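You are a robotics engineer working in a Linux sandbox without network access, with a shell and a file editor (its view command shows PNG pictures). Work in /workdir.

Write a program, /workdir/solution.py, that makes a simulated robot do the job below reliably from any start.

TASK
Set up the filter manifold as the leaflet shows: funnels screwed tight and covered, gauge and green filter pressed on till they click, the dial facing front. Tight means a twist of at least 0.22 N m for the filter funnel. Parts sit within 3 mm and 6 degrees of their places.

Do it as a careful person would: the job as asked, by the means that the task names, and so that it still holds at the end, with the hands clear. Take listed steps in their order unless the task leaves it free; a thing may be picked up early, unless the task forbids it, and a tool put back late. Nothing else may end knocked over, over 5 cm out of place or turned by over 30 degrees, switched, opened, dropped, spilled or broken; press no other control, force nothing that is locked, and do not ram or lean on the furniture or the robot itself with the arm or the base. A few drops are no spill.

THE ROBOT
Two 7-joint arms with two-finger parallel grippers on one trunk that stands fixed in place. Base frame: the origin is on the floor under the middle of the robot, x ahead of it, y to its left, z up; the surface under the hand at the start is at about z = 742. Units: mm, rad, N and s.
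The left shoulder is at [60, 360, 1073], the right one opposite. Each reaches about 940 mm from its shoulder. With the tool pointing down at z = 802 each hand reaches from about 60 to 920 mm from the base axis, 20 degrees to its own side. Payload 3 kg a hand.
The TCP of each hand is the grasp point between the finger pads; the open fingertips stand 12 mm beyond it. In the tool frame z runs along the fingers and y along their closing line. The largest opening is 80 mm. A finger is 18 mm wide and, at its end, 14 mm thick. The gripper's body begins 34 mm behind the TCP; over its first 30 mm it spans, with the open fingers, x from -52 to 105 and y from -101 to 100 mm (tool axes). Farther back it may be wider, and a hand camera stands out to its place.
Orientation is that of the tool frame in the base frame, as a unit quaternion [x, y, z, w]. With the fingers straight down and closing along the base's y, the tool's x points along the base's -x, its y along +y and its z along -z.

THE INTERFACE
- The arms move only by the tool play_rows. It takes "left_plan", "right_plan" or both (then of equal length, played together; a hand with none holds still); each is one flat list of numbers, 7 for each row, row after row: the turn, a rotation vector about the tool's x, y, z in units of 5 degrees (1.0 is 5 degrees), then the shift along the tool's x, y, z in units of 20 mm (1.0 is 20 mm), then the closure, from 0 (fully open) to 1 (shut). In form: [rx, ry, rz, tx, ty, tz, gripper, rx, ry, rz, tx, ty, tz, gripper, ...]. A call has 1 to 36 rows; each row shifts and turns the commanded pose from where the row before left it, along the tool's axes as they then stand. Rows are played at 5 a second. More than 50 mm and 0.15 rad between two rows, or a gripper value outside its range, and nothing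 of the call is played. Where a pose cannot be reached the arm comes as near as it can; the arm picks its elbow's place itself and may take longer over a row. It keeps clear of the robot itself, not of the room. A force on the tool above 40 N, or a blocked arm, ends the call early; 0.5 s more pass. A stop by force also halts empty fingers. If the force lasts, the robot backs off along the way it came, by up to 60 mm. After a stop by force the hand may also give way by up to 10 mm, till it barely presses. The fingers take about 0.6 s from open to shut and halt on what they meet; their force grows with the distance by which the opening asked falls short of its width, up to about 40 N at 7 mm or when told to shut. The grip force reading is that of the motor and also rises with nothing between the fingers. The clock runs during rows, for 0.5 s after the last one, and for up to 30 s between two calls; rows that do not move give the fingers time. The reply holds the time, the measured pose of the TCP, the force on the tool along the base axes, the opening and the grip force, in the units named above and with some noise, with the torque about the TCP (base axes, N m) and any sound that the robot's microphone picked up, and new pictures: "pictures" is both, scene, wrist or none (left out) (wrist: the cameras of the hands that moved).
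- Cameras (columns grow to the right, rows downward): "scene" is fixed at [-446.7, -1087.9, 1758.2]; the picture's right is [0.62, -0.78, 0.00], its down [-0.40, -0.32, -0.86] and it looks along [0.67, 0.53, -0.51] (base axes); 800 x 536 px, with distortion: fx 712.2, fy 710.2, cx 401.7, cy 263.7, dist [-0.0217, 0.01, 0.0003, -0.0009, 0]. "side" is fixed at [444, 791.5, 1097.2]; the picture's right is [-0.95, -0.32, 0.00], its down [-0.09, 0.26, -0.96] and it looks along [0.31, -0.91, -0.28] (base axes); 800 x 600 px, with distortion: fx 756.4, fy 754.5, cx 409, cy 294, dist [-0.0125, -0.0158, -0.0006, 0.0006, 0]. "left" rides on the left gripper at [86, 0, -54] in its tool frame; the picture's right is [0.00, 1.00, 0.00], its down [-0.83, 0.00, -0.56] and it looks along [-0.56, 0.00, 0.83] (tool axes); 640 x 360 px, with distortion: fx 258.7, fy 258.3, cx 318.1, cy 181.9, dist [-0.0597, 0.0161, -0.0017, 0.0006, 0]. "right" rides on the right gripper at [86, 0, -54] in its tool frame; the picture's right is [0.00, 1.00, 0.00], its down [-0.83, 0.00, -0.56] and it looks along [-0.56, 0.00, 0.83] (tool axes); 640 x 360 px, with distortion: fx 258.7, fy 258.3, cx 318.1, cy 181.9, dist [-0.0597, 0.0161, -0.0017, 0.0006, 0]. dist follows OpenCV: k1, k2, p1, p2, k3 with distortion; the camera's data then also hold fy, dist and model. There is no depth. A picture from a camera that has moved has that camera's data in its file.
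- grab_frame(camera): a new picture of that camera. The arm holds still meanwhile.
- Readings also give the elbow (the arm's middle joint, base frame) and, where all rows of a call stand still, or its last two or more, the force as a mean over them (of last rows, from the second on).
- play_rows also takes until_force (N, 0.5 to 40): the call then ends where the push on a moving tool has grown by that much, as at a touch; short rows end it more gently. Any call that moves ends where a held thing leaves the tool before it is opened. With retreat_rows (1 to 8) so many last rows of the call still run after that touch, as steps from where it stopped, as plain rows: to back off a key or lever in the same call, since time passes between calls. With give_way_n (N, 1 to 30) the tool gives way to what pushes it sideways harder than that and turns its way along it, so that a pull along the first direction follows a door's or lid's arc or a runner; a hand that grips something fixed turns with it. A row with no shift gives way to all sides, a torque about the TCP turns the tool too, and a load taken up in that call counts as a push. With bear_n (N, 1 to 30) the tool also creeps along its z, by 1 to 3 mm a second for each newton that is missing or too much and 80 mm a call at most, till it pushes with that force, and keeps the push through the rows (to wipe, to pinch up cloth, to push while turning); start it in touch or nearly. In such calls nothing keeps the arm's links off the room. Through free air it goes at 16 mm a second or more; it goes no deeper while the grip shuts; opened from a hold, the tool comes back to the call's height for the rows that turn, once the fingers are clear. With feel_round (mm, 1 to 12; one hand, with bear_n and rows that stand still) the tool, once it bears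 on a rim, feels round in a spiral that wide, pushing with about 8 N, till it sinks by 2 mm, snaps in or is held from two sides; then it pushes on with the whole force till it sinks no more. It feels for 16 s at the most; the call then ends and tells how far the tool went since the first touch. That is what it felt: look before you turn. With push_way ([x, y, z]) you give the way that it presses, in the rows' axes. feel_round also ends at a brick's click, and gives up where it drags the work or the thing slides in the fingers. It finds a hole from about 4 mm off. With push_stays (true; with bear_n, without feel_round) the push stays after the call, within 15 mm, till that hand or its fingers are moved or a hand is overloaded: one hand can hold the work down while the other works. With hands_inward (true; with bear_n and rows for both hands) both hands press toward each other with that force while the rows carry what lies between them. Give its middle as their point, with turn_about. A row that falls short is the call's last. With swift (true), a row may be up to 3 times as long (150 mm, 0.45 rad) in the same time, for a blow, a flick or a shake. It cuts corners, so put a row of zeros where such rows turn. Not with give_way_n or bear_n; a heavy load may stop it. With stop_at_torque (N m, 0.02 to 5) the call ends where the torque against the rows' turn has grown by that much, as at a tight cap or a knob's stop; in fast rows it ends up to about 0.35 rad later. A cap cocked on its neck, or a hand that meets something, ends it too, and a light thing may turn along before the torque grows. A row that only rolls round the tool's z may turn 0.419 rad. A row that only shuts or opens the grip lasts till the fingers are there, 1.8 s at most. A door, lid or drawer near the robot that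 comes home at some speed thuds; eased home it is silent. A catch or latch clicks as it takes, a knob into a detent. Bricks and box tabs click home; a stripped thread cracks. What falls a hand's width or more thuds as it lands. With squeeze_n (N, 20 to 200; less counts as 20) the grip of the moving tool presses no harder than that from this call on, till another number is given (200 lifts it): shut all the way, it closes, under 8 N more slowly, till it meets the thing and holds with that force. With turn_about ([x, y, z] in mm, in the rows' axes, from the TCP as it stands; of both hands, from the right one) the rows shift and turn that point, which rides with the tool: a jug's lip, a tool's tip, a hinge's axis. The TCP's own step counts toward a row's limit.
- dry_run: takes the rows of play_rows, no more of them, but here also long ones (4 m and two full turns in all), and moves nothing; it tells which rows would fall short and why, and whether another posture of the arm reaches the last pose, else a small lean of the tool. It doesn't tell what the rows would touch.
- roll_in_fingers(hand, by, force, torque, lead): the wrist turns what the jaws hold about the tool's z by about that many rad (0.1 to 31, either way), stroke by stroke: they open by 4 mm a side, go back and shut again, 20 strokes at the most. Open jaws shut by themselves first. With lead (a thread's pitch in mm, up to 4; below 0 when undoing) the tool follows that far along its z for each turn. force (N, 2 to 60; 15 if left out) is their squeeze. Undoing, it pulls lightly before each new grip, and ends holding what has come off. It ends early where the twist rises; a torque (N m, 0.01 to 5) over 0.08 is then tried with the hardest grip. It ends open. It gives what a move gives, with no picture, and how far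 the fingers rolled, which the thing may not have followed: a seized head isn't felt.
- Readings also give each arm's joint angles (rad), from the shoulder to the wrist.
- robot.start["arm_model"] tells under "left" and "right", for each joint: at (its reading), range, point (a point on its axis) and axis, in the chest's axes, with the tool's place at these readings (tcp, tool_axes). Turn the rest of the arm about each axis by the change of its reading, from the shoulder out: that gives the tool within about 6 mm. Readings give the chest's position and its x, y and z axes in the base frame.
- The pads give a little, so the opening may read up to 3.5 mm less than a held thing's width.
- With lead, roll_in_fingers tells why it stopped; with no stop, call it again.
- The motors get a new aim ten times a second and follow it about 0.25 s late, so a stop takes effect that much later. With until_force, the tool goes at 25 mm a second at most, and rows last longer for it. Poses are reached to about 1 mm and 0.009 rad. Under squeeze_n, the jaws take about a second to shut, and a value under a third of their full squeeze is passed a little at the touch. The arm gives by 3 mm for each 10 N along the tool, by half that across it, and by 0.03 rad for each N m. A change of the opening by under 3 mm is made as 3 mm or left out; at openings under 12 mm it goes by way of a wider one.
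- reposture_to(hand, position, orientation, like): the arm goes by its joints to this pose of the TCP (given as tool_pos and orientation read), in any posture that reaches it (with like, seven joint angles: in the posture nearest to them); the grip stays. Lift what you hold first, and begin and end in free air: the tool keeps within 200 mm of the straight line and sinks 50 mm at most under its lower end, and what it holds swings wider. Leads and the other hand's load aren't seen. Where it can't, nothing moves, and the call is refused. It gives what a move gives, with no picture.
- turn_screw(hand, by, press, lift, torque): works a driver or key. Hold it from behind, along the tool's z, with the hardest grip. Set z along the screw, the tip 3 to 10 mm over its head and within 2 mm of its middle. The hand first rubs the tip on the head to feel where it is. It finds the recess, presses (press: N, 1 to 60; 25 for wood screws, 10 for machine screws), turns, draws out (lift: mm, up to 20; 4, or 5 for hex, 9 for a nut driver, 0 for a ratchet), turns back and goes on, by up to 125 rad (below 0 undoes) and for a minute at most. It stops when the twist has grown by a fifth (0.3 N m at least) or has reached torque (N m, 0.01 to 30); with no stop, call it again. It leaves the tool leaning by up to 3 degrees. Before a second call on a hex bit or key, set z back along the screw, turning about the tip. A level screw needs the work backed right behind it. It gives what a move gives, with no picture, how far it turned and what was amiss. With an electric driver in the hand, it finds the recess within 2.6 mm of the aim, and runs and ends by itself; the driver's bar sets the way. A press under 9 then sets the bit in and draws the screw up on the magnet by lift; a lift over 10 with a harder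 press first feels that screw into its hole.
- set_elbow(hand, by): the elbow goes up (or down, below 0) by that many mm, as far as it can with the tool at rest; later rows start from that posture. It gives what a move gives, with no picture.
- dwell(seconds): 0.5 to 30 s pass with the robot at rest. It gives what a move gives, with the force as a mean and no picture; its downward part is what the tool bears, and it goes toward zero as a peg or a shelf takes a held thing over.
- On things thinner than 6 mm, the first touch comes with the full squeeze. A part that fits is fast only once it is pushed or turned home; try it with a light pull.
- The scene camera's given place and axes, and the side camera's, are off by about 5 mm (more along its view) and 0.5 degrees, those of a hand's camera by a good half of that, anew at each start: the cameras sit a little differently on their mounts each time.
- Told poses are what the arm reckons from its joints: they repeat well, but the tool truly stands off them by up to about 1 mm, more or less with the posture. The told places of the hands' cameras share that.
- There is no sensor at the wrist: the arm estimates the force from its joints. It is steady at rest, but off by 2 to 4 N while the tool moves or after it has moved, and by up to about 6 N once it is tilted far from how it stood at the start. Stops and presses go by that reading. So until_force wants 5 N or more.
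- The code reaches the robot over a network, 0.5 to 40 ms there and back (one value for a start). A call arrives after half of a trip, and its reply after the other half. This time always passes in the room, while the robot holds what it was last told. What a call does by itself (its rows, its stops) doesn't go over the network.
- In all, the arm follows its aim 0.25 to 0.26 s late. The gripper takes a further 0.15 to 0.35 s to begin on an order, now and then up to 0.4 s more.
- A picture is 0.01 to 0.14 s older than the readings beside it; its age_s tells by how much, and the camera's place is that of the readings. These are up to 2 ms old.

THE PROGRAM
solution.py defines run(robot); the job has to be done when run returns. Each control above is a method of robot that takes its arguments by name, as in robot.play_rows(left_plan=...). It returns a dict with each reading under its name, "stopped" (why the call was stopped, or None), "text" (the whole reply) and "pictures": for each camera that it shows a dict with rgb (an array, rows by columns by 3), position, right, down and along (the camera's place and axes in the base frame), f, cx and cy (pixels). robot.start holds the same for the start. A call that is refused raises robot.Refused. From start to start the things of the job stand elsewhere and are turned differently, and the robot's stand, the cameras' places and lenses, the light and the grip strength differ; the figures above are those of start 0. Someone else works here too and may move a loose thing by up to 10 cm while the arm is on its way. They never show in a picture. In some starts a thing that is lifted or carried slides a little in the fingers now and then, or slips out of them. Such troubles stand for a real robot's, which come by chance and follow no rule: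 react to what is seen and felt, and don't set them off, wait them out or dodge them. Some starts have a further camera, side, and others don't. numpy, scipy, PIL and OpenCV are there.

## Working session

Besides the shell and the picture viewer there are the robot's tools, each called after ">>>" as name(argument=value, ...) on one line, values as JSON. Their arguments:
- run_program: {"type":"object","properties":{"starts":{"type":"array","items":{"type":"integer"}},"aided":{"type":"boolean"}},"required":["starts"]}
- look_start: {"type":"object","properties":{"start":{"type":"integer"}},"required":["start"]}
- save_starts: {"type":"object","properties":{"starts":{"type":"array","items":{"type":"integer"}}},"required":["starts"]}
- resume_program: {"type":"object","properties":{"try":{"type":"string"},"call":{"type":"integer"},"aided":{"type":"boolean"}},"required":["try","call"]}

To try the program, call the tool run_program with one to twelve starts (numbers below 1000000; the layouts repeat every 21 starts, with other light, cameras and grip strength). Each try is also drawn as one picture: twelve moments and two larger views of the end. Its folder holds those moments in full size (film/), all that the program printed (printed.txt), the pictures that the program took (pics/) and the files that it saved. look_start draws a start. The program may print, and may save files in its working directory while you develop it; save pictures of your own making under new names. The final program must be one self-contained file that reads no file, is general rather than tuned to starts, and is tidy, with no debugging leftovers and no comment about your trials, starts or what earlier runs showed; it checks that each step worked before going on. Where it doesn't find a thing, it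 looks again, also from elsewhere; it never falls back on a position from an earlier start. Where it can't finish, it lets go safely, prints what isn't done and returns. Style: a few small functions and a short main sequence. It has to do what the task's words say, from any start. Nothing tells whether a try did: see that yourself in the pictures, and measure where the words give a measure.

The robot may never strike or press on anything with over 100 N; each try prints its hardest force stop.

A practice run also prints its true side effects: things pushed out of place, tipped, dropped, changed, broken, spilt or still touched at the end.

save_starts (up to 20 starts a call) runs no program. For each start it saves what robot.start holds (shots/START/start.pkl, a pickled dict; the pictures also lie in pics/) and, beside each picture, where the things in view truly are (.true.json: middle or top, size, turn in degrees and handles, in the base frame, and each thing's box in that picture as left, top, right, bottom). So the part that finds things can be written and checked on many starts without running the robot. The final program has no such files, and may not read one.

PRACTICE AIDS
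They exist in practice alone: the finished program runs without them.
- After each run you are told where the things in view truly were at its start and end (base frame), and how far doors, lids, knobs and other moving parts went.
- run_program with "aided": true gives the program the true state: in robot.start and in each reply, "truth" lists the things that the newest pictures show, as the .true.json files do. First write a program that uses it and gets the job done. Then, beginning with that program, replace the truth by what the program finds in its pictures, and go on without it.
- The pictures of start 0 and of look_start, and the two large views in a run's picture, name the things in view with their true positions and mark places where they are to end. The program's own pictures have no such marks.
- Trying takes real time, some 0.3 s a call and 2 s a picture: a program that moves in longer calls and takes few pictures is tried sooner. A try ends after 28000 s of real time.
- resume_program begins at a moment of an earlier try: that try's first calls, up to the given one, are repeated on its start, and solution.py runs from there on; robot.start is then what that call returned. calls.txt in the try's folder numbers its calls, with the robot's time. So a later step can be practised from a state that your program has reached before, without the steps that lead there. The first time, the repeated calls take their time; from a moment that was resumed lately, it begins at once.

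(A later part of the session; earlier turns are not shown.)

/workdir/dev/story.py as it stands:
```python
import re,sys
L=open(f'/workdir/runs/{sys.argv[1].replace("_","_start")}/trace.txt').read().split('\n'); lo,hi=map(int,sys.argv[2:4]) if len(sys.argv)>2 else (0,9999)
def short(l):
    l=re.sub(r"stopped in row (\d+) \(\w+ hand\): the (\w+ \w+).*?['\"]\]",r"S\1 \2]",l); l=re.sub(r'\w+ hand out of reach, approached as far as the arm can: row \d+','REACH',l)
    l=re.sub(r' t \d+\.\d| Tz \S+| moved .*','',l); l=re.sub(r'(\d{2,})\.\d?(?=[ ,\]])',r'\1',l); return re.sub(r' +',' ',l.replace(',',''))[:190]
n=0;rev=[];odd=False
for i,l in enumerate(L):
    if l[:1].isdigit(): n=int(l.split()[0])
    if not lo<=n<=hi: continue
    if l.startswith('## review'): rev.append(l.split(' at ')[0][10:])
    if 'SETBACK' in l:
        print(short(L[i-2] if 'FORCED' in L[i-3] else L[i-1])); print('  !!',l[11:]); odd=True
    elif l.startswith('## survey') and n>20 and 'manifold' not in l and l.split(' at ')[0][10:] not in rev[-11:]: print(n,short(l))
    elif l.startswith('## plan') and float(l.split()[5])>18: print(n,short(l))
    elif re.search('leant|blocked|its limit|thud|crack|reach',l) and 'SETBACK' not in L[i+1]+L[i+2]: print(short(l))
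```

>>> run_program(starts=[126,127,128,129,130,131,132,133], aided=true)

```text
start 126: the program ran to its end; ended at 1339 s after 455 calls; force stops 0; side effects: none; picture: runs/021_start126/film.png
truly, at the start (base frame, mm): membrane support middle [655.0, 263.0, 753.0], turned -91.0 degrees; funnel cover middle [622.0, -488.0, 754.0], turned -95.0 degrees; membrane support middle [755.0, 261.0, 753.0], turned -91.0 degrees; funnel cover middle [722.0, -496.0, 754.0], turned -95.0 degrees; membrane support middle [855.0, 259.0, 753.0], turned -91.0 degrees; funnel cover middle [821.0, -505.0, 754.0], turned -95.0 degrees; filter funnel middle [631.0, -378.0, 779.0], turned -95.0 degrees; filter funnel middle [731.0, -387.0, 779.0], turned -95.0 degrees; filter funnel middle [831.0, -395.0, 779.0], turned -95.0 degrees; vacuum gauge middle [688.0, 158.0, 773.0], turned -91.0 degrees; pump guard filter middle [818.0, 155.0, 763.0], turned -91.0 degrees; green plug middle [633.0, 393.0, 743.0], turned -3.0 degrees; white plug middle [668.0, 391.0, 743.0], turned -3.0 degrees; red plug middle [701.0, 389.0, 743.0], turned -3.0 degrees; membrane tray middle [754.0, 206.0, 746.0], turned -91.0 degrees; yellow plug middle [731.0, 387.0, 743.0], turned -3.0 degrees
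truly, at the end (base frame, mm): membrane support middle [817.0, -210.0, 822.0], turned -79.0 degrees; funnel cover middle [828.0, -47.0, 903.0], turned -74.0 degrees; membrane support middle [821.0, -128.0, 822.0], turned 118.0 degrees; funnel cover middle [818.0, -210.0, 903.0], turned -82.0 degrees; membrane support middle [827.0, -47.0, 822.0], turned -132.0 degrees; funnel cover middle [821.0, -129.0, 903.0], turned -76.0 degrees; filter funnel middle [826.0, -47.0, 855.0], turned -31.0 degrees; filter funnel middle [822.0, -128.0, 855.0], turned -3.0 degrees; filter funnel middle [817.0, -210.0, 855.0], turned 4.0 degrees; vacuum gauge middle [831.0, 23.0, 825.0], turned -93.0 degrees; pump guard filter middle [812.0, -280.0, 815.0], turned -64.0 degrees; green plug middle [633.0, 393.0, 743.0], turned -3.0 degrees; white plug middle [668.0, 391.0, 743.0], turned -3.0 degrees; red plug middle [701.0, 389.0, 743.0], turned -3.0 degrees; bench fermenter middle [817.0, 546.0, 818.0], turned -93.0 degrees; funnel tray middle [726.0, -442.0, 742.0], turned -95.0 degrees
Looking again: the vacuum gauge slipped out of the fingers.
Looking again: the vacuum gauge slipped out of the fingers.
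Looking again: the membrane support slipped out of the fingers.
Looking again: the membrane support slipped out of the fingers.
Looking again: the membrane support slipped out of the fingers.
Looking again: the membrane support slipped out of the fingers.
Looking again: no membrane support could be taken.

start 127: the program ran to its end; ended at 1219 s after 426 calls; force stops 0; side effects: none; picture: runs/021_start127/film.png
truly, at the start (base frame, mm): membrane support middle [649.0, 232.0, 763.0], turned -93.0 degrees; funnel cover middle [611.0, -513.0, 764.0], turned -94.0 degrees; membrane support middle [749.0, 227.0, 763.0], turned -93.0 degrees; funnel cover middle [710.0, -520.0, 764.0], turned -94.0 degrees; membrane support middle [849.0, 221.0, 763.0], turned -93.0 degrees; funnel cover middle [810.0, -527.0, 764.0], turned -94.0 degrees; filter funnel middle [618.0, -403.0, 789.0], turned -94.0 degrees; filter funnel middle [718.0, -410.0, 789.0], turned -94.0 degrees; filter funnel middle [818.0, -417.0, 789.0], turned -94.0 degrees; vacuum gauge middle [678.0, 125.0, 783.0], turned -93.0 degrees; pump guard filter middle [808.0, 118.0, 773.0], turned -93.0 degrees; filter manifold middle [796.0, -155.0, 790.0], turned -94.0 degrees; green plug middle [616.0, 369.0, 752.0], turned -4.0 degrees; membrane tray middle [746.0, 172.0, 756.0], turned -93.0 degrees; white plug middle [651.0, 366.0, 752.0], turned -4.0 degrees; red plug middle [684.0, 364.0, 752.0], turned -4.0 degrees
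truly, at the end (base frame, mm): membrane support middle [803.0, -74.0, 832.0], turned -88.0 degrees; funnel cover middle [797.0, -155.0, 913.0], turned -79.0 degrees; membrane support middle [796.0, -155.0, 832.0], turned -129.0 degrees; funnel cover middle [791.0, -237.0, 913.0], turned -84.0 degrees; membrane support middle [791.0, -237.0, 832.0], turned -89.0 degrees; funnel cover middle [804.0, -74.0, 913.0], turned -80.0 degrees; filter funnel middle [803.0, -73.0, 865.0], turned -35.0 degrees; filter funnel middle [797.0, -155.0, 865.0], turned 4.0 degrees; filter funnel middle [790.0, -237.0, 865.0], turned 36.0 degrees; vacuum gauge middle [809.0, -4.0, 835.0], turned -94.0 degrees; pump guard filter middle [785.0, -307.0, 825.0], turned -30.0 degrees; bench fermenter middle [803.0, 519.0, 828.0], turned -94.0 degrees; white plug middle [651.0, 366.0, 752.0], turned -4.0 degrees; green plug middle [616.0, 369.0, 752.0], turned -4.0 degrees; funnel tray middle [714.0, -465.0, 752.0], turned -94.0 degrees; red plug middle [684.0, 364.0, 752.0], turned -4.0 degrees
Looking again: the green filter slipped out of the fingers.
Looking again: the membrane support slipped out of the fingers.
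Looking again: the membrane support slipped out of the fingers.
Looking again: the membrane support slipped out of the fingers.
Looking again: the membrane support slipped out of the fingers.

start 128: the program ran to its end; ended at 1242 s after 422 calls; force stops 0; side effects: none; picture: runs/021_start128/film.png
truly, at the start (base frame, mm): membrane support middle [653.0, 191.0, 767.0], turned -95.0 degrees; funnel cover middle [613.0, -556.0, 767.0], turned -96.0 degrees; membrane support middle [753.0, 183.0, 767.0], turned -95.0 degrees; funnel cover middle [712.0, -566.0, 767.0], turned -96.0 degrees; membrane support middle [852.0, 174.0, 767.0], turned -95.0 degrees; funnel cover middle [812.0, -577.0, 767.0], turned -96.0 degrees; filter funnel middle [625.0, -446.0, 793.0], turned -96.0 degrees; filter funnel middle [724.0, -457.0, 793.0], turned -96.0 degrees; filter funnel middle [823.0, -467.0, 793.0], turned -96.0 degrees; vacuum gauge middle [679.0, 84.0, 786.0], turned -95.0 degrees; pump guard filter middle [809.0, 73.0, 777.0], turned -95.0 degrees; green plug middle [650.0, 325.0, 756.0], turned -6.0 degrees; white plug middle [685.0, 322.0, 756.0], turned -6.0 degrees; red plug middle [718.0, 318.0, 756.0], turned -6.0 degrees; membrane tray middle [748.0, 128.0, 759.0], turned -95.0 degrees; yellow plug middle [749.0, 315.0, 756.0], turned -6.0 degrees
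truly, at the end (base frame, mm): membrane support middle [820.0, -123.0, 836.0], turned -97.0 degrees; funnel cover middle [821.0, -123.0, 916.0], turned -77.0 degrees; membrane support middle [811.0, -204.0, 836.0], turned 72.0 degrees; funnel cover middle [812.0, -204.0, 916.0], turned -71.0 degrees; membrane support middle [802.0, -285.0, 836.0], turned -159.0 degrees; funnel cover middle [803.0, -286.0, 916.0], turned -83.0 degrees; filter funnel middle [820.0, -123.0, 869.0], turned -35.0 degrees; filter funnel middle [811.0, -204.0, 869.0], turned 3.0 degrees; filter funnel middle [802.0, -286.0, 869.0], turned 5.0 degrees; vacuum gauge middle [828.0, -53.0, 838.0], turned -97.0 degrees; pump guard filter middle [793.0, -355.0, 829.0], turned -6.0 degrees; funnel tray middle [718.0, -512.0, 756.0], turned -96.0 degrees; bench fermenter middle [843.0, 469.0, 831.0], turned -96.0 degrees; green plug middle [650.0, 325.0, 756.0], turned -6.0 degrees; white plug middle [685.0, 322.0, 756.0], turned -6.0 degrees; red plug middle [718.0, 318.0, 756.0], turned -6.0 degrees
Looking again: the vacuum gauge slipped out of the fingers.
Looking again: the green filter slipped out of the fingers.
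Looking again: the membrane support is not where it was.
Looking again: the membrane support slipped out of the fingers.
Looking again: the filter funnel slipped out of the fingers.
Looking again: the funnel cover slipped out of the fingers.

start 129: the program ran to its end; ended at 1521 s after 495 calls; force stops 0; side effects: none; picture: runs/021_start129/film.png
truly, at the start (base frame, mm): membrane support middle [631.0, 238.0, 767.0], turned -95.0 degrees; funnel cover middle [627.0, -510.0, 768.0], turned -94.0 degrees; membrane support middle [730.0, 228.0, 767.0], turned -95.0 degrees; funnel cover middle [726.0, -517.0, 768.0], turned -94.0 degrees; membrane support middle [830.0, 219.0, 767.0], turned -95.0 degrees; funnel cover middle [826.0, -524.0, 768.0], turned -94.0 degrees; filter funnel middle [635.0, -400.0, 793.0], turned -94.0 degrees; filter funnel middle [734.0, -407.0, 793.0], turned -94.0 degrees; filter funnel middle [834.0, -415.0, 793.0], turned -94.0 degrees; vacuum gauge middle [656.0, 130.0, 787.0], turned -95.0 degrees; pump guard filter middle [785.0, 118.0, 777.0], turned -95.0 degrees; membrane tray middle [725.0, 174.0, 760.0], turned -95.0 degrees; green plug middle [637.0, 372.0, 756.0], turned -3.0 degrees; white plug middle [673.0, 369.0, 756.0], turned -3.0 degrees; red plug middle [705.0, 367.0, 756.0], turned -3.0 degrees; yellow plug middle [736.0, 366.0, 756.0], turned -3.0 degrees
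truly, at the end (base frame, mm): membrane support middle [829.0, -70.0, 836.0], turned -114.0 degrees; funnel cover middle [816.0, -233.0, 917.0], turned -82.0 degrees; membrane support middle [816.0, -233.0, 836.0], turned -137.0 degrees; funnel cover middle [824.0, -151.0, 917.0], turned -82.0 degrees; membrane support middle [822.0, -152.0, 836.0], turned -144.0 degrees; funnel cover middle [829.0, -70.0, 917.0], turned -73.0 degrees; filter funnel middle [828.0, -70.0, 869.0], turned -31.0 degrees; filter funnel middle [822.0, -152.0, 869.0], turned 5.0 degrees; filter funnel middle [817.0, -233.0, 869.0], turned 2.0 degrees; vacuum gauge middle [833.0, 0.0, 839.0], turned -94.0 degrees; pump guard filter middle [812.0, -303.0, 829.0], turned -108.0 degrees; green plug middle [637.0, 372.0, 756.0], turned -3.0 degrees; white plug middle [673.0, 369.0, 756.0], turned -3.0 degrees; bench fermenter middle [823.0, 524.0, 832.0], turned -93.0 degrees; funnel tray middle [730.0, -462.0, 756.0], turned -94.0 degrees; red plug middle [705.0, 367.0, 756.0], turned -3.0 degrees
Looking again: the vacuum gauge slipped out of the fingers.
Looking again: the vacuum gauge is not where it was.
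Looking again: the vacuum gauge is not where it was.
Looking again: the vacuum gauge is not where it was.
Looking again: the vacuum gauge slipped out of the fingers.
Looking again: the vacuum gauge slipped out of the fingers.
Looking again: the vacuum gauge slipped out of the fingers.
Looking again: the vacuum gauge slipped out of the fingers.
Looking again: the manifold is not where it was.

start 130: the program ran to its end; ended at 1881 s after 557 calls; force stops 2, the hardest at 51 N; side effects: vm base tipped; vm base on the floor; vm funnel0 on the floor; vm support2 on the floor; vm funnel2 on the floor; picture: runs/021_start130/film.png
truly, at the start (base frame, mm): membrane support middle [608.0, 294.0, 762.0], turned -89.0 degrees; funnel cover middle [631.0, -450.0, 762.0], turned -88.0 degrees; membrane support middle [708.0, 296.0, 762.0], turned -89.0 degrees; funnel cover middle [731.0, -446.0, 762.0], turned -88.0 degrees; membrane support middle [808.0, 297.0, 762.0], turned -89.0 degrees; funnel cover middle [831.0, -442.0, 762.0], turned -88.0 degrees; filter funnel middle [626.0, -340.0, 788.0], turned -88.0 degrees; filter funnel middle [726.0, -336.0, 788.0], turned -88.0 degrees; filter funnel middle [826.0, -332.0, 788.0], turned -88.0 degrees; vacuum gauge middle [645.0, 190.0, 781.0], turned -89.0 degrees; pump guard filter middle [775.0, 192.0, 772.0], turned -89.0 degrees; funnel tray middle [728.0, -391.0, 751.0], turned -88.0 degrees; membrane tray middle [709.0, 241.0, 754.0], turned -89.0 degrees; filter manifold middle [819.0, -72.0, 789.0], turned -89.0 degrees; green plug middle [593.0, 434.0, 751.0], turned 1.0 degrees; white plug middle [629.0, 434.0, 751.0], turned 1.0 degrees
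truly, at the end (base frame, mm): 
Looking again: the vacuum gauge slipped out of the fingers.
Looking again: the filter funnel slipped out of the fingers.
Looking again: no filter funnel could be taken.
Looking again: the right hand did not get to [820.  10. 915.].
Looking again: the filter funnel slipped out of the fingers.
Looking again: the filter funnel slipped out of the fingers.
Looking again: the manifold is not where it was.
Looking again: the filter funnel slipped out of the fingers.
Looking again: the filter funnel slipped out of the fingers.
Looking again: the filter funnel slipped out of the fingers.
Looking again: the filter funnel slipped out of the fingers.
Looking again: the filter funnel slipped out of the fingers.
Looking again: the right hand did not get to [567.  36. 956.].
Giving up: the manifold is not to be seen.
Not done: the filter funnel at -81.5 mm from the middle of the manifold.
Not done: the funnel cover at 81.5 mm from the middle of the manifold.
Not done: the funnel cover at 0 mm from the middle of the manifold.
Not done: the funnel cover at -81.5 mm from the middle of the manifold.

start 131: the program ran to its end; ended at 745 s after 192 calls; force stops 0; side effects: none; picture: runs/021_start131/film.png
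truly, at the start (base frame, mm): membrane support middle [663.0, 263.0, 755.0], turned -90.0 degrees; funnel cover middle [643.0, -494.0, 755.0], turned -92.0 degrees; membrane support middle [763.0, 263.0, 755.0], turned -90.0 degrees; funnel cover middle [743.0, -498.0, 755.0], turned -92.0 degrees; membrane support middle [863.0, 262.0, 755.0], turned -90.0 degrees; funnel cover middle [843.0, -501.0, 755.0], turned -92.0 degrees; filter funnel middle [647.0, -384.0, 781.0], turned -92.0 degrees; filter funnel middle [747.0, -388.0, 781.0], turned -92.0 degrees; filter funnel middle [847.0, -391.0, 781.0], turned -92.0 degrees; vacuum gauge middle [698.0, 158.0, 774.0], turned -90.0 degrees; pump guard filter middle [828.0, 157.0, 765.0], turned -90.0 degrees; filter manifold middle [824.0, -126.0, 782.0], turned -91.0 degrees; green plug middle [618.0, 388.0, 744.0], turned -1.0 degrees; white plug middle [653.0, 388.0, 744.0], turned -1.0 degrees; red plug middle [686.0, 387.0, 744.0], turned -1.0 degrees; membrane tray middle [763.0, 208.0, 747.0], turned -90.0 degrees
truly, at the end (base frame, mm): membrane support middle [663.0, 263.0, 755.0], turned -90.0 degrees; funnel cover middle [643.0, -494.0, 755.0], turned -92.0 degrees; membrane support middle [763.0, 263.0, 755.0], turned -90.0 degrees; funnel cover middle [743.0, -498.0, 755.0], turned -92.0 degrees; membrane support middle [863.0, 262.0, 755.0], turned -90.0 degrees; funnel cover middle [843.0, -501.0, 755.0], turned -92.0 degrees; filter funnel middle [647.0, -384.0, 781.0], turned -92.0 degrees; filter funnel middle [747.0, -388.0, 781.0], turned -92.0 degrees; filter funnel middle [847.0, -391.0, 781.0], turned -92.0 degrees; vacuum gauge middle [827.0, 26.0, 826.0], turned -91.0 degrees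; pump guard filter middle [668.0, -52.0, 761.0], turned -87.0 degrees; bench fermenter middle [797.0, 548.0, 819.0], turned -91.0 degrees; white plug middle [653.0, 388.0, 744.0], turned -1.0 degrees; green plug middle [618.0, 388.0, 744.0], turned -1.0 degrees; red plug middle [686.0, 387.0, 744.0], turned -1.0 degrees; yellow plug middle [717.0, 387.0, 744.0], turned -1.0 degrees
Looking again: the vacuum gauge slipped out of the fingers.
Looking again: the vacuum gauge slipped out of the fingers.
Looking again: the vacuum gauge slipped out of the fingers.
Looking again: the green filter slipped out of the fingers.
Looking again: the green filter is not where it was.
Looking again: the green filter is not where it was.
Looking again: the green filter is not where it was.
Not done: the green filter at -152 mm from the middle of the manifold.
Not done: the membrane support at 81.5 mm from the middle of the manifold.
Not done: the membrane support at 0 mm from the middle of the manifold.
Not done: the membrane support at -81.5 mm from the middle of the manifold.
Not done: the filter funnel at 81.5 mm from the middle of the manifold.
Not done: the filter funnel at 0 mm from the middle of the manifold.
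Not done: the filter funnel at -81.5 mm from the middle of the manifold.
Not done: the funnel cover at 81.5 mm from the middle of the manifold.
Not done: the funnel cover at 0 mm from the middle of the manifold.
Not done: the funnel cover at -81.5 mm from the middle of the manifold.

start 132: the program ran to its end; ended at 1350 s after 453 calls; force stops 0; side effects: vm funnel0 was dropped, not set down; vm lid0 was dropped, not set down; picture: runs/021_start132/film.png
truly, at the start (base frame, mm): membrane support middle [612.0, 303.0, 759.0], turned -86.0 degrees; funnel cover middle [652.0, -439.0, 759.0], turned -87.0 degrees; membrane support middle [711.0, 310.0, 759.0], turned -86.0 degrees; funnel cover middle [752.0, -434.0, 759.0], turned -87.0 degrees; membrane support middle [811.0, 318.0, 759.0], turned -86.0 degrees; funnel cover middle [852.0, -430.0, 759.0], turned -87.0 degrees; filter funnel middle [647.0, -329.0, 785.0], turned -87.0 degrees; filter funnel middle [747.0, -324.0, 785.0], turned -87.0 degrees; filter funnel middle [847.0, -320.0, 785.0], turned -87.0 degrees; vacuum gauge middle [655.0, 201.0, 778.0], turned -86.0 degrees; pump guard filter middle [784.0, 211.0, 769.0], turned -86.0 degrees; green plug middle [577.0, 439.0, 748.0], turned 2.0 degrees; white plug middle [612.0, 440.0, 748.0], turned 2.0 degrees; red plug middle [645.0, 441.0, 748.0], turned 2.0 degrees; yellow plug middle [676.0, 442.0, 748.0], turned 2.0 degrees; membrane tray middle [716.0, 255.0, 751.0], turned -86.0 degrees
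truly, at the end (base frame, mm): membrane support middle [809.0, 17.0, 828.0], turned -134.0 degrees; funnel cover middle [809.0, 17.0, 908.0], turned -62.0 degrees; membrane support middle [810.0, -65.0, 828.0], turned -110.0 degrees; funnel cover middle [812.0, -64.0, 908.0], turned -71.0 degrees; membrane support middle [813.0, -146.0, 828.0], turned 152.0 degrees; funnel cover middle [813.0, -146.0, 908.0], turned -73.0 degrees; filter funnel middle [808.0, 17.0, 861.0], turned 40.0 degrees; filter funnel middle [810.0, -64.0, 861.0], turned -2.0 degrees; filter funnel middle [813.0, -146.0, 861.0], turned 7.0 degrees; vacuum gauge middle [806.0, 87.0, 830.0], turned -89.0 degrees; pump guard filter middle [815.0, -216.0, 821.0], turned -59.0 degrees; red plug middle [645.0, 441.0, 748.0], turned 2.0 degrees; white plug middle [612.0, 440.0, 748.0], turned 2.0 degrees; yellow plug middle [676.0, 442.0, 748.0], turned 2.0 degrees; green plug middle [577.0, 439.0, 748.0], turned 2.0 degrees; bench fermenter middle [747.0, 608.0, 823.0], turned -88.0 degrees
Looking again: the membrane support slipped out of the fingers.
Looking again: the membrane support slipped out of the fingers.
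Looking again: the filter funnel slipped out of the fingers.
Looking again: the filter funnel slipped out of the fingers.
Looking again: the filter funnel is not where it was.
Looking again: the funnel cover slipped out of the fingers.

start 133: the program ran to its end; ended at 1334 s after 445 calls; force stops 0; side effects: none; picture: runs/021_start133/film.png
truly, at the start (base frame, mm): membrane support middle [651.0, 259.0, 767.0], turned -96.0 degrees; funnel cover middle [648.0, -498.0, 768.0], turned -93.0 degrees; membrane support middle [750.0, 248.0, 767.0], turned -96.0 degrees; funnel cover middle [748.0, -502.0, 768.0], turned -93.0 degrees; membrane support middle [849.0, 237.0, 767.0], turned -96.0 degrees; funnel cover middle [848.0, -507.0, 768.0], turned -93.0 degrees; filter funnel middle [653.0, -388.0, 793.0], turned -93.0 degrees; filter funnel middle [753.0, -392.0, 793.0], turned -93.0 degrees; filter funnel middle [853.0, -397.0, 793.0], turned -93.0 degrees; vacuum gauge middle [674.0, 151.0, 787.0], turned -96.0 degrees; pump guard filter middle [803.0, 136.0, 777.0], turned -96.0 degrees; green plug middle [632.0, 384.0, 757.0], turned -3.0 degrees; white plug middle [667.0, 382.0, 757.0], turned -3.0 degrees; red plug middle [700.0, 381.0, 757.0], turned -3.0 degrees; yellow plug middle [731.0, 379.0, 757.0], turned -3.0 degrees; membrane tray middle [744.0, 193.0, 760.0], turned -96.0 degrees
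truly, at the end (base frame, mm): membrane support middle [824.0, -135.0, 836.0], turned -94.0 degrees; funnel cover middle [828.0, -53.0, 917.0], turned -74.0 degrees; membrane support middle [828.0, -53.0, 836.0], turned -105.0 degrees; funnel cover middle [825.0, -135.0, 917.0], turned -76.0 degrees; membrane support middle [820.0, -216.0, 836.0], turned -99.0 degrees; funnel cover middle [822.0, -217.0, 917.0], turned -81.0 degrees; filter funnel middle [828.0, -53.0, 869.0], turned -31.0 degrees; filter funnel middle [824.0, -135.0, 869.0], turned 1.0 degrees; filter funnel middle [821.0, -217.0, 869.0], turned 8.0 degrees; vacuum gauge middle [831.0, 17.0, 839.0], turned -92.0 degrees; pump guard filter middle [818.0, -287.0, 829.0], turned 61.0 degrees; green plug middle [632.0, 384.0, 757.0], turned -3.0 degrees; white plug middle [667.0, 382.0, 757.0], turned -3.0 degrees; bench fermenter middle [815.0, 539.0, 832.0], turned -93.0 degrees; red plug middle [700.0, 381.0, 757.0], turned -3.0 degrees; yellow plug middle [731.0, 379.0, 757.0], turned -3.0 degrees
Looking again: the vacuum gauge slipped out of the fingers.
Looking again: the green filter slipped out of the fingers.
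Looking again: the green filter slipped out of the fingers.
Looking again: the green filter slipped out of the fingers.
Looking again: the green filter slipped out of the fingers.
Looking again: the green filter slipped out of the fingers.
Looking again: the membrane support slipped out of the fingers.
Looking again: the filter funnel is not where it was.
```

```bash
cd /workdir; python3 dev/story.py 021_130 | cut -c1-170 | head -80
```

```text
18 install.hover l [732 76 895] 1/15/0 F [0.4 2.1 0.6] o 50 j0.3 ['heard: thud']
  !! the vacuum gauge slipped out of the fingers
29 ## survey funnel s 1.18 at [ 626 -340 788] tilt 0 ERR [ 0.7 -0.3 0.1] tilt 0
29 ## survey funnel s 1.08 at [ 726 -336 788] tilt 0 ERR [ 0.6 -0.3 0.7] tilt 0
29 ## survey funnel s 1.06 at [ 826 -332 787 ] tilt 0 ERR [ 0.6 -0.6 -1. ] tilt 0
29 ## survey support s 1.03 at [607 293 762] tilt 0 ERR [-0.1 -0.4 0.1] tilt 0
29 ## survey support s 1.04 at [807 296 762] tilt 0 ERR [-0.3 -0.3 0.6] tilt 0
29 ## survey support s 1.02 at [707 295 762] tilt 0 ERR [-0.2 -0.9 0.4] tilt 0
29 ## survey cover s 1.19 at [ 631 -450 762] tilt 0 ERR [ 0. -0.1 0.3] tilt 0
29 ## survey cover s 1.02 at [ 830 -442 762] tilt 0 ERR [-0.4 -0.3 0.8] tilt 0
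29 ## survey cover s 0.93 at [ 730 -446 762] tilt 0 ERR [-0.3 -0.2 0.6] tilt 0
29 ## survey filter s 0.89 at [774 191 773] tilt 0 ERR [-0.2 -0.5 1.5] tilt 0
29 ## survey gauge s 1.08 at [594 30 753] tilt 90 yaw -8.6 ERR [ 0.1 -0.5 -0.8] tilt 90 yaw 83.0
29 ## plan vacuum gauge right 31 83/-35/-1 > 1/55/0 None
136 install.hover r [692 -52 954] 60/25/0 F [-0.7 0.0 0.9] o 65 j-0.1 ['heard: thud']
  !! the filter funnel slipped out of the fingers
170 ## survey funnel s 1.08 at [ 726 -336 788 ] tilt 0 ERR [ 0.9 -0.3 -0. ] tilt 0
170 ## survey funnel s 1.17 at [ 827 -332 786] tilt 0 ERR [ 1.3 -0.4 -1.5] tilt 0
170 ## survey cover s 1.23 at [ 630 -450 762] tilt 0 ERR [-0.1 -0.3 0.6] tilt 0
170 ## survey cover s 1.05 at [ 830 -442 762] tilt 0 ERR [-0.5 -0.5 0.8] tilt 0
170 ## survey cover s 1.08 at [ 730 -446 762] tilt 0 ERR [-0.3 -0.4 0.6] tilt 0
282 install r [819 -74 964] 85/25/0 F [-1.2 0.6 -0.5] o 65 j-0.1 
  !! no filter funnel could be taken
293 ## survey cover s 1.09 at [ 630 -450 762] tilt 0 ERR [-0.1 -0.2 0.3] tilt 0
293 ## survey cover s 1.04 at [ 830 -442 762] tilt 0 ERR [-0.4 -0.4 0.9] tilt 0
293 ## survey cover s 0.86 at [ 730 -446 762] tilt 0 ERR [-0.3 -0.3 0.7] tilt 0
293 ## survey funnel s 1.23 at [819 10 863] tilt 0 ERR [ 0.6 -0. -0.1] tilt 0
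298 pick r [818 8.9 908] 45/25/2 F [-3.0 -2.0 -25] o 58 j0.1 
  !! the right hand did not get to [820.  10. 915.]
299 let_go.set_down r [817 10 995] 45/25/0 F [-1.9 -1.3 0.0] o 6.1 j0.1 ['S3 held thing]
  !! the filter funnel slipped out of the fingers
310 ## survey cover s 1.16 at [ 631 -450 762] tilt 0 ERR [ 0. -0.2 0.1] tilt 0
310 ## survey cover s 1.08 at [ 830 -442 762] tilt 0 ERR [-0.3 -0.4 0.6] tilt 0
310 ## survey cover s 0.96 at [ 730 -446 762] tilt 0 ERR [-0.1 -0.3 0.4] tilt 0
310 ## survey funnel s 1.27 at [823 26 864] tilt 0 ERR [0.9 0.3 0.1] tilt 0
317 set_down l [820 27 993] -38/25/0 F [1.1 1.7 0.3] o 0.0 j0.2 ['S4 held thing]
  !! the filter funnel slipped out of the fingers
327 ## survey cover s 1.15 at [ 630 -450 762 ] tilt 0 ERR [-0.1 -0.1 -0. ] tilt 0
327 ## survey cover s 1.04 at [ 830 -442 762] tilt 0 ERR [-0.4 -0.4 0.7] tilt 0
327 ## survey cover s 0.93 at [ 730 -446 762] tilt 0 ERR [-0.2 -0.2 0.3] tilt 0
327 ## survey funnel s 1.23 at [812 -32 864] tilt 0 ERR [ 0.3 -0. 0.5] tilt 0
333 install.hover r [811 -33 971] 30/25/0 F [-1.4 -0.5 -0.3] o 4.9 j0.1 ['S3 held thing]
  !! the filter funnel slipped out of the fingers
344 ## survey cover s 1.12 at [ 630 -450 762] tilt 0 ERR [-0.2 -0.3 0.2] tilt 0
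344 ## survey cover s 1.05 at [ 830 -442 762] tilt 0 ERR [-0.6 -0.5 0.6] tilt 0
344 ## survey cover s 0.85 at [ 730 -446 762] tilt 0 ERR [-0.4 -0.4 0.4] tilt 0
344 ## survey funnel s 1.21 at [812 -31 864] tilt 0 ERR [ 1. -0.7 0.2] tilt 0
## refind_manifold manifold s 0.13 at [803 -26 789] tilt 0 yaw -7.7 ERR [ 3.5 89 -54] tilt 2 yaw 61.0
  !! the manifold is not where it was
351 let_go.set_down r [632 -1.8 890] 17/28/2 F [-5.7 -2.0 -10] o 56 j0.4 ['S19 force on]
  !! the right hand did not get to [629.  -6. 836.]
364 ## survey cover s 1.18 at [ 631 -450 762] tilt 0 ERR [ 0. -0.2 0.2] tilt 0
364 ## survey cover s 1.08 at [ 830 -442 762] tilt 0 ERR [-0.3 -0.5 0.6] tilt 0
364 ## survey cover s 0.99 at [ 730 -446 762] tilt 0 ERR [-0.2 -0.4 0.4] tilt 0
364 ## survey funnel s 1.13 at [629 -3.1 869] tilt 1 ERR [ 0.1 -1.1 0.9] tilt 3
370 install.hover r [566 27 997] 76/25/0 F [-0.9 -1.2 0.8] o 65 j-0.2 ['heard: thud']
  !! the filter funnel slipped out of the fingers
382 ## survey cover s 1.14 at [ 631 -450 762] tilt 0 ERR [-0. -0.2 0.2] tilt 0
382 ## survey cover s 1.04 at [ 830 -442 762] tilt 0 ERR [-0.4 -0.4 0.7] tilt 0
382 ## survey cover s 0.81 at [ 730 -446 762] tilt 0 ERR [-0.2 -0.3 0.5] tilt 0
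382 ## survey funnel s 1.18 at [571 98 873] tilt 3 ERR [ 0.2 -1.2 0.1] tilt 3
389 install.hover l [568 100 1001] -31/24/2 F [1.1 -0.1 -0.9] o 2.9 j0.2 ['S4 held thing]
  !! the filter funnel slipped out of the fingers
421 ## survey cover s 1.21 at [ 630 -450 761] tilt 0 ERR [-0.1 -0.3 -0.5] tilt 0
421 ## survey cover s 0.99 at [ 831 -442 761] tilt 0 ERR [ 0. -0.5 -0.3] tilt 0
421 ## survey cover s 1.07 at [ 730 -446 761] tilt 0 ERR [-0.1 -0.4 -0.4] tilt 0
421 ## survey funnel s 1.26 at [567 131 874 ] tilt 2 ERR [ 0.2 -0.3 1. ] tilt 3
427 install.hover r [565 132 989] 38/26/0 F [-0.8 0.5 -0.6] o 0.0 j0.2 ['S3 held thing]
  !! the filter funnel slipped out of the fingers
460 ## survey cover s 1.23 at [ 631 -450 762] tilt 0 ERR [ 0. -0.3 0.1] tilt 0
460 ## survey cover s 1.01 at [ 830 -442 762] tilt 0 ERR [-0.5 -0.5 0.7] tilt 0
460 ## survey cover s 1.06 at [ 730 -446 762] tilt 0 ERR [-0.2 -0.4 0.5] tilt 0
460 ## survey funnel s 1.18 at [567 145 874 ] tilt 1 ERR [ 0.1 -1.6 1. ] tilt 3
467 install.hover l [567 146 994] -36/24/1 F [1.3 0.6 -1.0] o 44 j0.0 ['S3 held thing]
  !! the filter funnel slipped out of the fingers
499 ## survey cover s 1.23 at [ 631 -450 762] tilt 0 ERR [-0. -0.4 0.5] tilt 0
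499 ## survey cover s 1.02 at [ 830 -442 763] tilt 0 ERR [-0.7 -0.5 1.2] tilt 0
499 ## survey cover s 1.06 at [ 730 -446 762] tilt 0 ERR [-0.4 -0.4 0.8] tilt 0
499 ## survey funnel s 1.21 at [571 169 872] tilt 1 ERR [ 0.2 -1.2 -0.3] tilt 3
505 install.hover r [569 170 999] 38/26/0 F [-0.1 0.2 0.1] o 0.0 j0.4 ['S4 held thing]
```

```bash
cd /workdir && python3 dev/story.py 021_131 80 999 | cut -c1-170; echo; python3 dev/story.py 021_129 0 90 | cut -c1-170; grep -h -B1 'manifold is not' runs/021_start129/trace.txt | cut -c1-170; grep -h 'FORCED' runs/021_start132/trace.txt
```

```text
88 set_down l [638 -90 814] -22/10/0 F [0.5 1.5 0.9] o 56 j0.3 
  !! the green filter slipped out of the fingers
99 ## survey funnel s 0.99 at [ 748 -389 782] tilt 0 ERR [ 1.5 -1. 1.2] tilt 0
99 ## survey funnel s 0.96 at [ 648 -385 780] tilt 0 ERR [ 1.1 -1. -0.1] tilt 0
99 ## survey support s 1.08 at [762 261 753] tilt 0 ERR [-0.1 -1.4 -1.2] tilt 0
99 ## survey support s 1.04 at [862 260 753] tilt 0 ERR [-0.1 -1.2 -1.2] tilt 0
99 ## survey support s 1.06 at [662 262 754] tilt 0 ERR [-0.1 -0.8 -0.8] tilt 0
99 ## survey cover s 0.98 at [ 643 -494 756] tilt 0 ERR [ 0.8 -0.9 1.1] tilt 0
99 ## survey cover s 0.95 at [ 843 -502 757] tilt 0 ERR [ 0.3 -1.8 2.1] tilt 0
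99 ## survey funnel s 0.69 at [ 854 -392 775] tilt 0 ERR [ 7. -1.6 -5.8] tilt 0
99 ## survey cover s 0.74 at [ 743 -498 756] tilt 0 ERR [ 0.4 -0.7 1.9] tilt 0
99 ## survey filter s 0.89 at [669 -52 761] tilt 0 ERR [ 1.7 -0.9 0.6] tilt 0
## refind filter s 1.05 at [669 -52 761] tilt 0 ERR [ 1.5 -0.1 0.7] tilt 0
  !! the green filter is not where it was
122 ## survey funnel s 0.91 at [ 747 -388 783] tilt 0 ERR [ 0.8 -0.7 2.2] tilt 0
122 ## survey funnel s 1.07 at [ 647 -384 780] tilt 0 ERR [ 0.6 -0.9 -0.3] tilt 0
122 ## survey support s 1.01 at [762 261 754] tilt 0 ERR [-0.6 -1.4 -0.1] tilt 0
122 ## survey support s 1.06 at [862 260 754] tilt 0 ERR [-0.7 -1.2 -0.6] tilt 0
122 ## survey support s 1.09 at [662 262 755] tilt 0 ERR [-0.5 -0.6 0.3] tilt 0
122 ## survey cover s 1.23 at [ 644 -495 755] tilt 0 ERR [ 1.2 -1.1 0.5] tilt 0
122 ## survey cover s 0.99 at [ 843 -502 756] tilt 0 ERR [ 0.7 -1.9 1.4] tilt 0
122 ## survey funnel s 1.02 at [ 848 -392 779] tilt 0 ERR [ 1.7 -1.9 -1.1] tilt 0
122 ## survey cover s 0.89 at [ 743 -499 756] tilt 0 ERR [ 0.9 -1. 1.1] tilt 0
122 ## survey filter s 1.07 at [669 -52 761] tilt 0 ERR [ 1.7 -0.7 0.8] tilt 0
## refind filter s 1.12 at [669 -53 761] tilt 1 ERR [ 1.2 -1. 0.4] tilt 0
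  !! the green filter is not where it was
156 ## survey funnel s 0.95 at [ 747 -388 783] tilt 0 ERR [ 0.7 -0.6 2.3] tilt 0
156 ## survey funnel s 0.97 at [ 648 -385 783] tilt 0 ERR [ 1.2 -1.1 2.2] tilt 0
156 ## survey support s 1.02 at [762 261 754] tilt 0 ERR [-0.1 -1.5 -0.9] tilt 0
156 ## survey support s 1.07 at [863 260 753] tilt 0 ERR [ 0.1 -1.3 -1.4] tilt 0
156 ## survey support s 1.08 at [662 262 754] tilt 0 ERR [-0.3 -0.7 -0.5] tilt 0
156 ## survey cover s 1.20 at [ 644 -494 756 ] tilt 0 ERR [ 1.3 -0.9 1. ] tilt 0
156 ## survey cover s 0.94 at [ 843 -502 757] tilt 0 ERR [ 0.2 -1.7 2.1] tilt 0
156 ## survey funnel s 1.01 at [ 848 -393 780] tilt 0 ERR [ 1.3 -2.2 -0.3] tilt 0
156 ## survey cover s 0.80 at [ 743 -498 756] tilt 0 ERR [ 0.8 -0.8 1.7] tilt 0
156 ## survey filter s 1.09 at [669 -52 761] tilt 0 ERR [ 1.7 -0.7 0.8] tilt 0
## refind filter s 1.19 at [669 -51 761] tilt 1 ERR [1.1 0.4 0.3] tilt 0
  !! the green filter is not where it was
190 ## survey funnel s 0.88 at [ 747 -388 783] tilt 0 ERR [ 0.9 -0.7 2.4] tilt 0
190 ## survey funnel s 0.95 at [ 648 -384 782] tilt 0 ERR [ 1.2 -0.9 1.9] tilt 0
190 ## survey support s 1.01 at [762 261 754] tilt 0 ERR [-0.7 -1.4 -0.1] tilt 0
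190 ## survey support s 1.07 at [862 260 754] tilt 0 ERR [-0.8 -1.2 -0.4] tilt 0
190 ## survey support s 1.06 at [662 262 755] tilt 0 ERR [-0.6 -0.6 0.2] tilt 0
190 ## survey cover s 1.17 at [ 644 -494 755] tilt 0 ERR [ 1.4 -0.8 0.5] tilt 0
190 ## survey cover s 1.00 at [ 843 -502 756] tilt 0 ERR [ 0.8 -1.7 1.5] tilt 0
190 ## survey funnel s 1.01 at [ 848 -392 780] tilt 0 ERR [ 1.3 -1.9 -0.4] tilt 0
190 ## survey cover s 0.83 at [ 744 -498 756] tilt 0 ERR [ 1.1 -0.7 1.1] tilt 0

18 install.hover l [693 56 902] -4/30/0 F [1.2 -0.5 -0.7] o 51 j0.4 ['heard: thud']
  !! the vacuum gauge slipped out of the fingers
29 ## survey funnel s 1.26 at [ 735 -408 793] tilt 0 ERR [ 1.3 -1. 0.5] tilt 0
29 ## survey funnel s 1.20 at [ 635 -400 793 ] tilt 0 ERR [ 0.4 -0.6 -0. ] tilt 0
29 ## survey funnel s 1.09 at [ 836 -415 792] tilt 0 ERR [ 2. -0.1 -0.9] tilt 0
29 ## survey support s 1.11 at [829 219 767] tilt 0 ERR [-0.4 -0. 0.8] tilt 0
29 ## survey support s 1.09 at [730 227 767] tilt 0 ERR [ 0.2 -0.1 0.5] tilt 0
29 ## survey support s 1.07 at [630 236 767] tilt 0 ERR [-0.2 -1.1 0.2] tilt 0
29 ## survey cover s 1.18 at [ 627 -510 767] tilt 0 ERR [ 0.5 -0.3 -0.4] tilt 0
29 ## survey cover s 1.07 at [ 827 -525 768] tilt 0 ERR [ 1. -1.1 0.3] tilt 0
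29 ## survey cover s 1.04 at [ 727 -517 768] tilt 0 ERR [ 1.2 -0.6 0.1] tilt 0
29 ## survey filter s 0.96 at [785 117 777] tilt 0 ERR [ 0.8 -0.1 0.9] tilt 0
29 ## survey gauge s 1.01 at [713 112 761] tilt 90 yaw -84 ERR [ 0.9 -0.1 -1.3] tilt 90 yaw 1.0
29 ## plan vacuum gauge left 68 0/0/0 > -3/45/0 [ 638 -125 749]
## refind gauge s 0.47 at [713 112 762] tilt 90 yaw 6.5 ERR [ 0.2 -0.2 -0.1] tilt 90 yaw 1.0
  !! the vacuum gauge is not where it was
64 ## survey funnel s 1.07 at [ 735 -408 792] tilt 0 ERR [ 1.8 -1. -0.3] tilt 0
64 ## survey funnel s 1.18 at [ 635 -400 794 ] tilt 0 ERR [ 0.5 -0.5 1. ] tilt 0
64 ## survey funnel s 1.25 at [ 835 -415 793 ] tilt 0 ERR [ 1.6 -0.5 -0. ] tilt 0
64 ## survey support s 1.11 at [829 218 767] tilt 0 ERR [-0.1 -0.3 0.4] tilt 0
64 ## survey support s 1.04 at [730 227 767] tilt 0 ERR [ 0.5 -0.3 0.1] tilt 0
64 ## survey support s 1.05 at [631 236 766] tilt 0 ERR [ 0.1 -1.3 -0.4] tilt 0
64 ## survey cover s 1.18 at [ 627 -510 767] tilt 0 ERR [ 0.6 -0.6 -0.6] tilt 0
64 ## survey cover s 1.14 at [ 827 -525 767] tilt 0 ERR [ 1.5 -1.5 -0.7] tilt 0
64 ## survey cover s 1.18 at [ 727 -518 766] tilt 0 ERR [ 1.6 -1. -1.2] tilt 0
64 ## survey filter s 1.04 at [785 117 777] tilt 0 ERR [ 0.7 -0.5 0.9] tilt 0
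64 ## survey gauge s 1.02 at [713 112 761] tilt 90 yaw -95 ERR [ 0.9 -0.4 -1.9] tilt 90 yaw 1.0
64 ## plan vacuum gauge left 85 -179/15/0 > 176/-55/0 [ 638 -125 750]
## refind gauge s 0.01 at [ 631 -120 787] tilt 1 yaw -2.1 ERR [-28 -1.2 28] tilt 90 yaw 1.0
  !! the vacuum gauge is not where it was
85 ## survey funnel s 1.25 at [ 735 -408 793] tilt 0 ERR [ 1.3 -1. 0.6] tilt 0
85 ## survey funnel s 1.20 at [ 635 -400 793] tilt 0 ERR [ 0.5 -0.5 0.2] tilt 0
85 ## survey funnel s 1.05 at [ 836 -414 791] tilt 0 ERR [ 2.1 0.3 -1.1] tilt 0
85 ## survey support s 1.10 at [830 219 767 ] tilt 0 ERR [ 0.2 0. -0. ] tilt 0
85 ## survey support s 1.08 at [730 228 767] tilt 0 ERR [0.2 0. 0.3] tilt 0
85 ## survey support s 1.03 at [630 236 767] tilt 0 ERR [-0.2 -1.1 0.2] tilt 0
85 ## survey cover s 1.18 at [ 627 -510 767] tilt 0 ERR [ 0.5 -0.2 -0.4] tilt 0
85 ## survey cover s 1.05 at [ 826 -525 768] tilt 0 ERR [ 0.9 -1.1 0.3] tilt 0
85 ## survey cover s 0.99 at [ 727 -517 768 ] tilt 0 ERR [ 1.2 -0.7 -0. ] tilt 0
85 ## survey filter s 0.93 at [786 117 777] tilt 0 ERR [ 1. -0.1 0.5] tilt 0
85 ## survey gauge s 1.00 at [ 659 -119 757] tilt 90 yaw -108 ERR [ 0.9 -0.8 -1.7] tilt 90 yaw 1.0
85 ## plan vacuum gauge right 35 1/-35/0 > -4/55/0 None
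## refind gauge s 0.01 at [ 659 -119 758 ] tilt 90 yaw -56 ERR [ 1.7 -68 -1. ] tilt 90 yaw 0.0
  !! the vacuum gauge is not where it was
## refind_manifold manifold s 0.40 at [ 822.6 -149.8  794.6] tilt 0 yaw -3.7 ERR [0.6 1.2 0.6] tilt 0 yaw -4.0 moved [0.1 1.2 0. ]
## SETBACK the manifold is not where it was
## FORCED DROP membrane support row 0 of 17
## FORCED DROP membrane support row 13 of 24
## FORCED DROP filter funnel row 9 of 22
## FORCED DROP filter funnel row 10 of 16
## FORCED DROP funnel cover row 6 of 28
```

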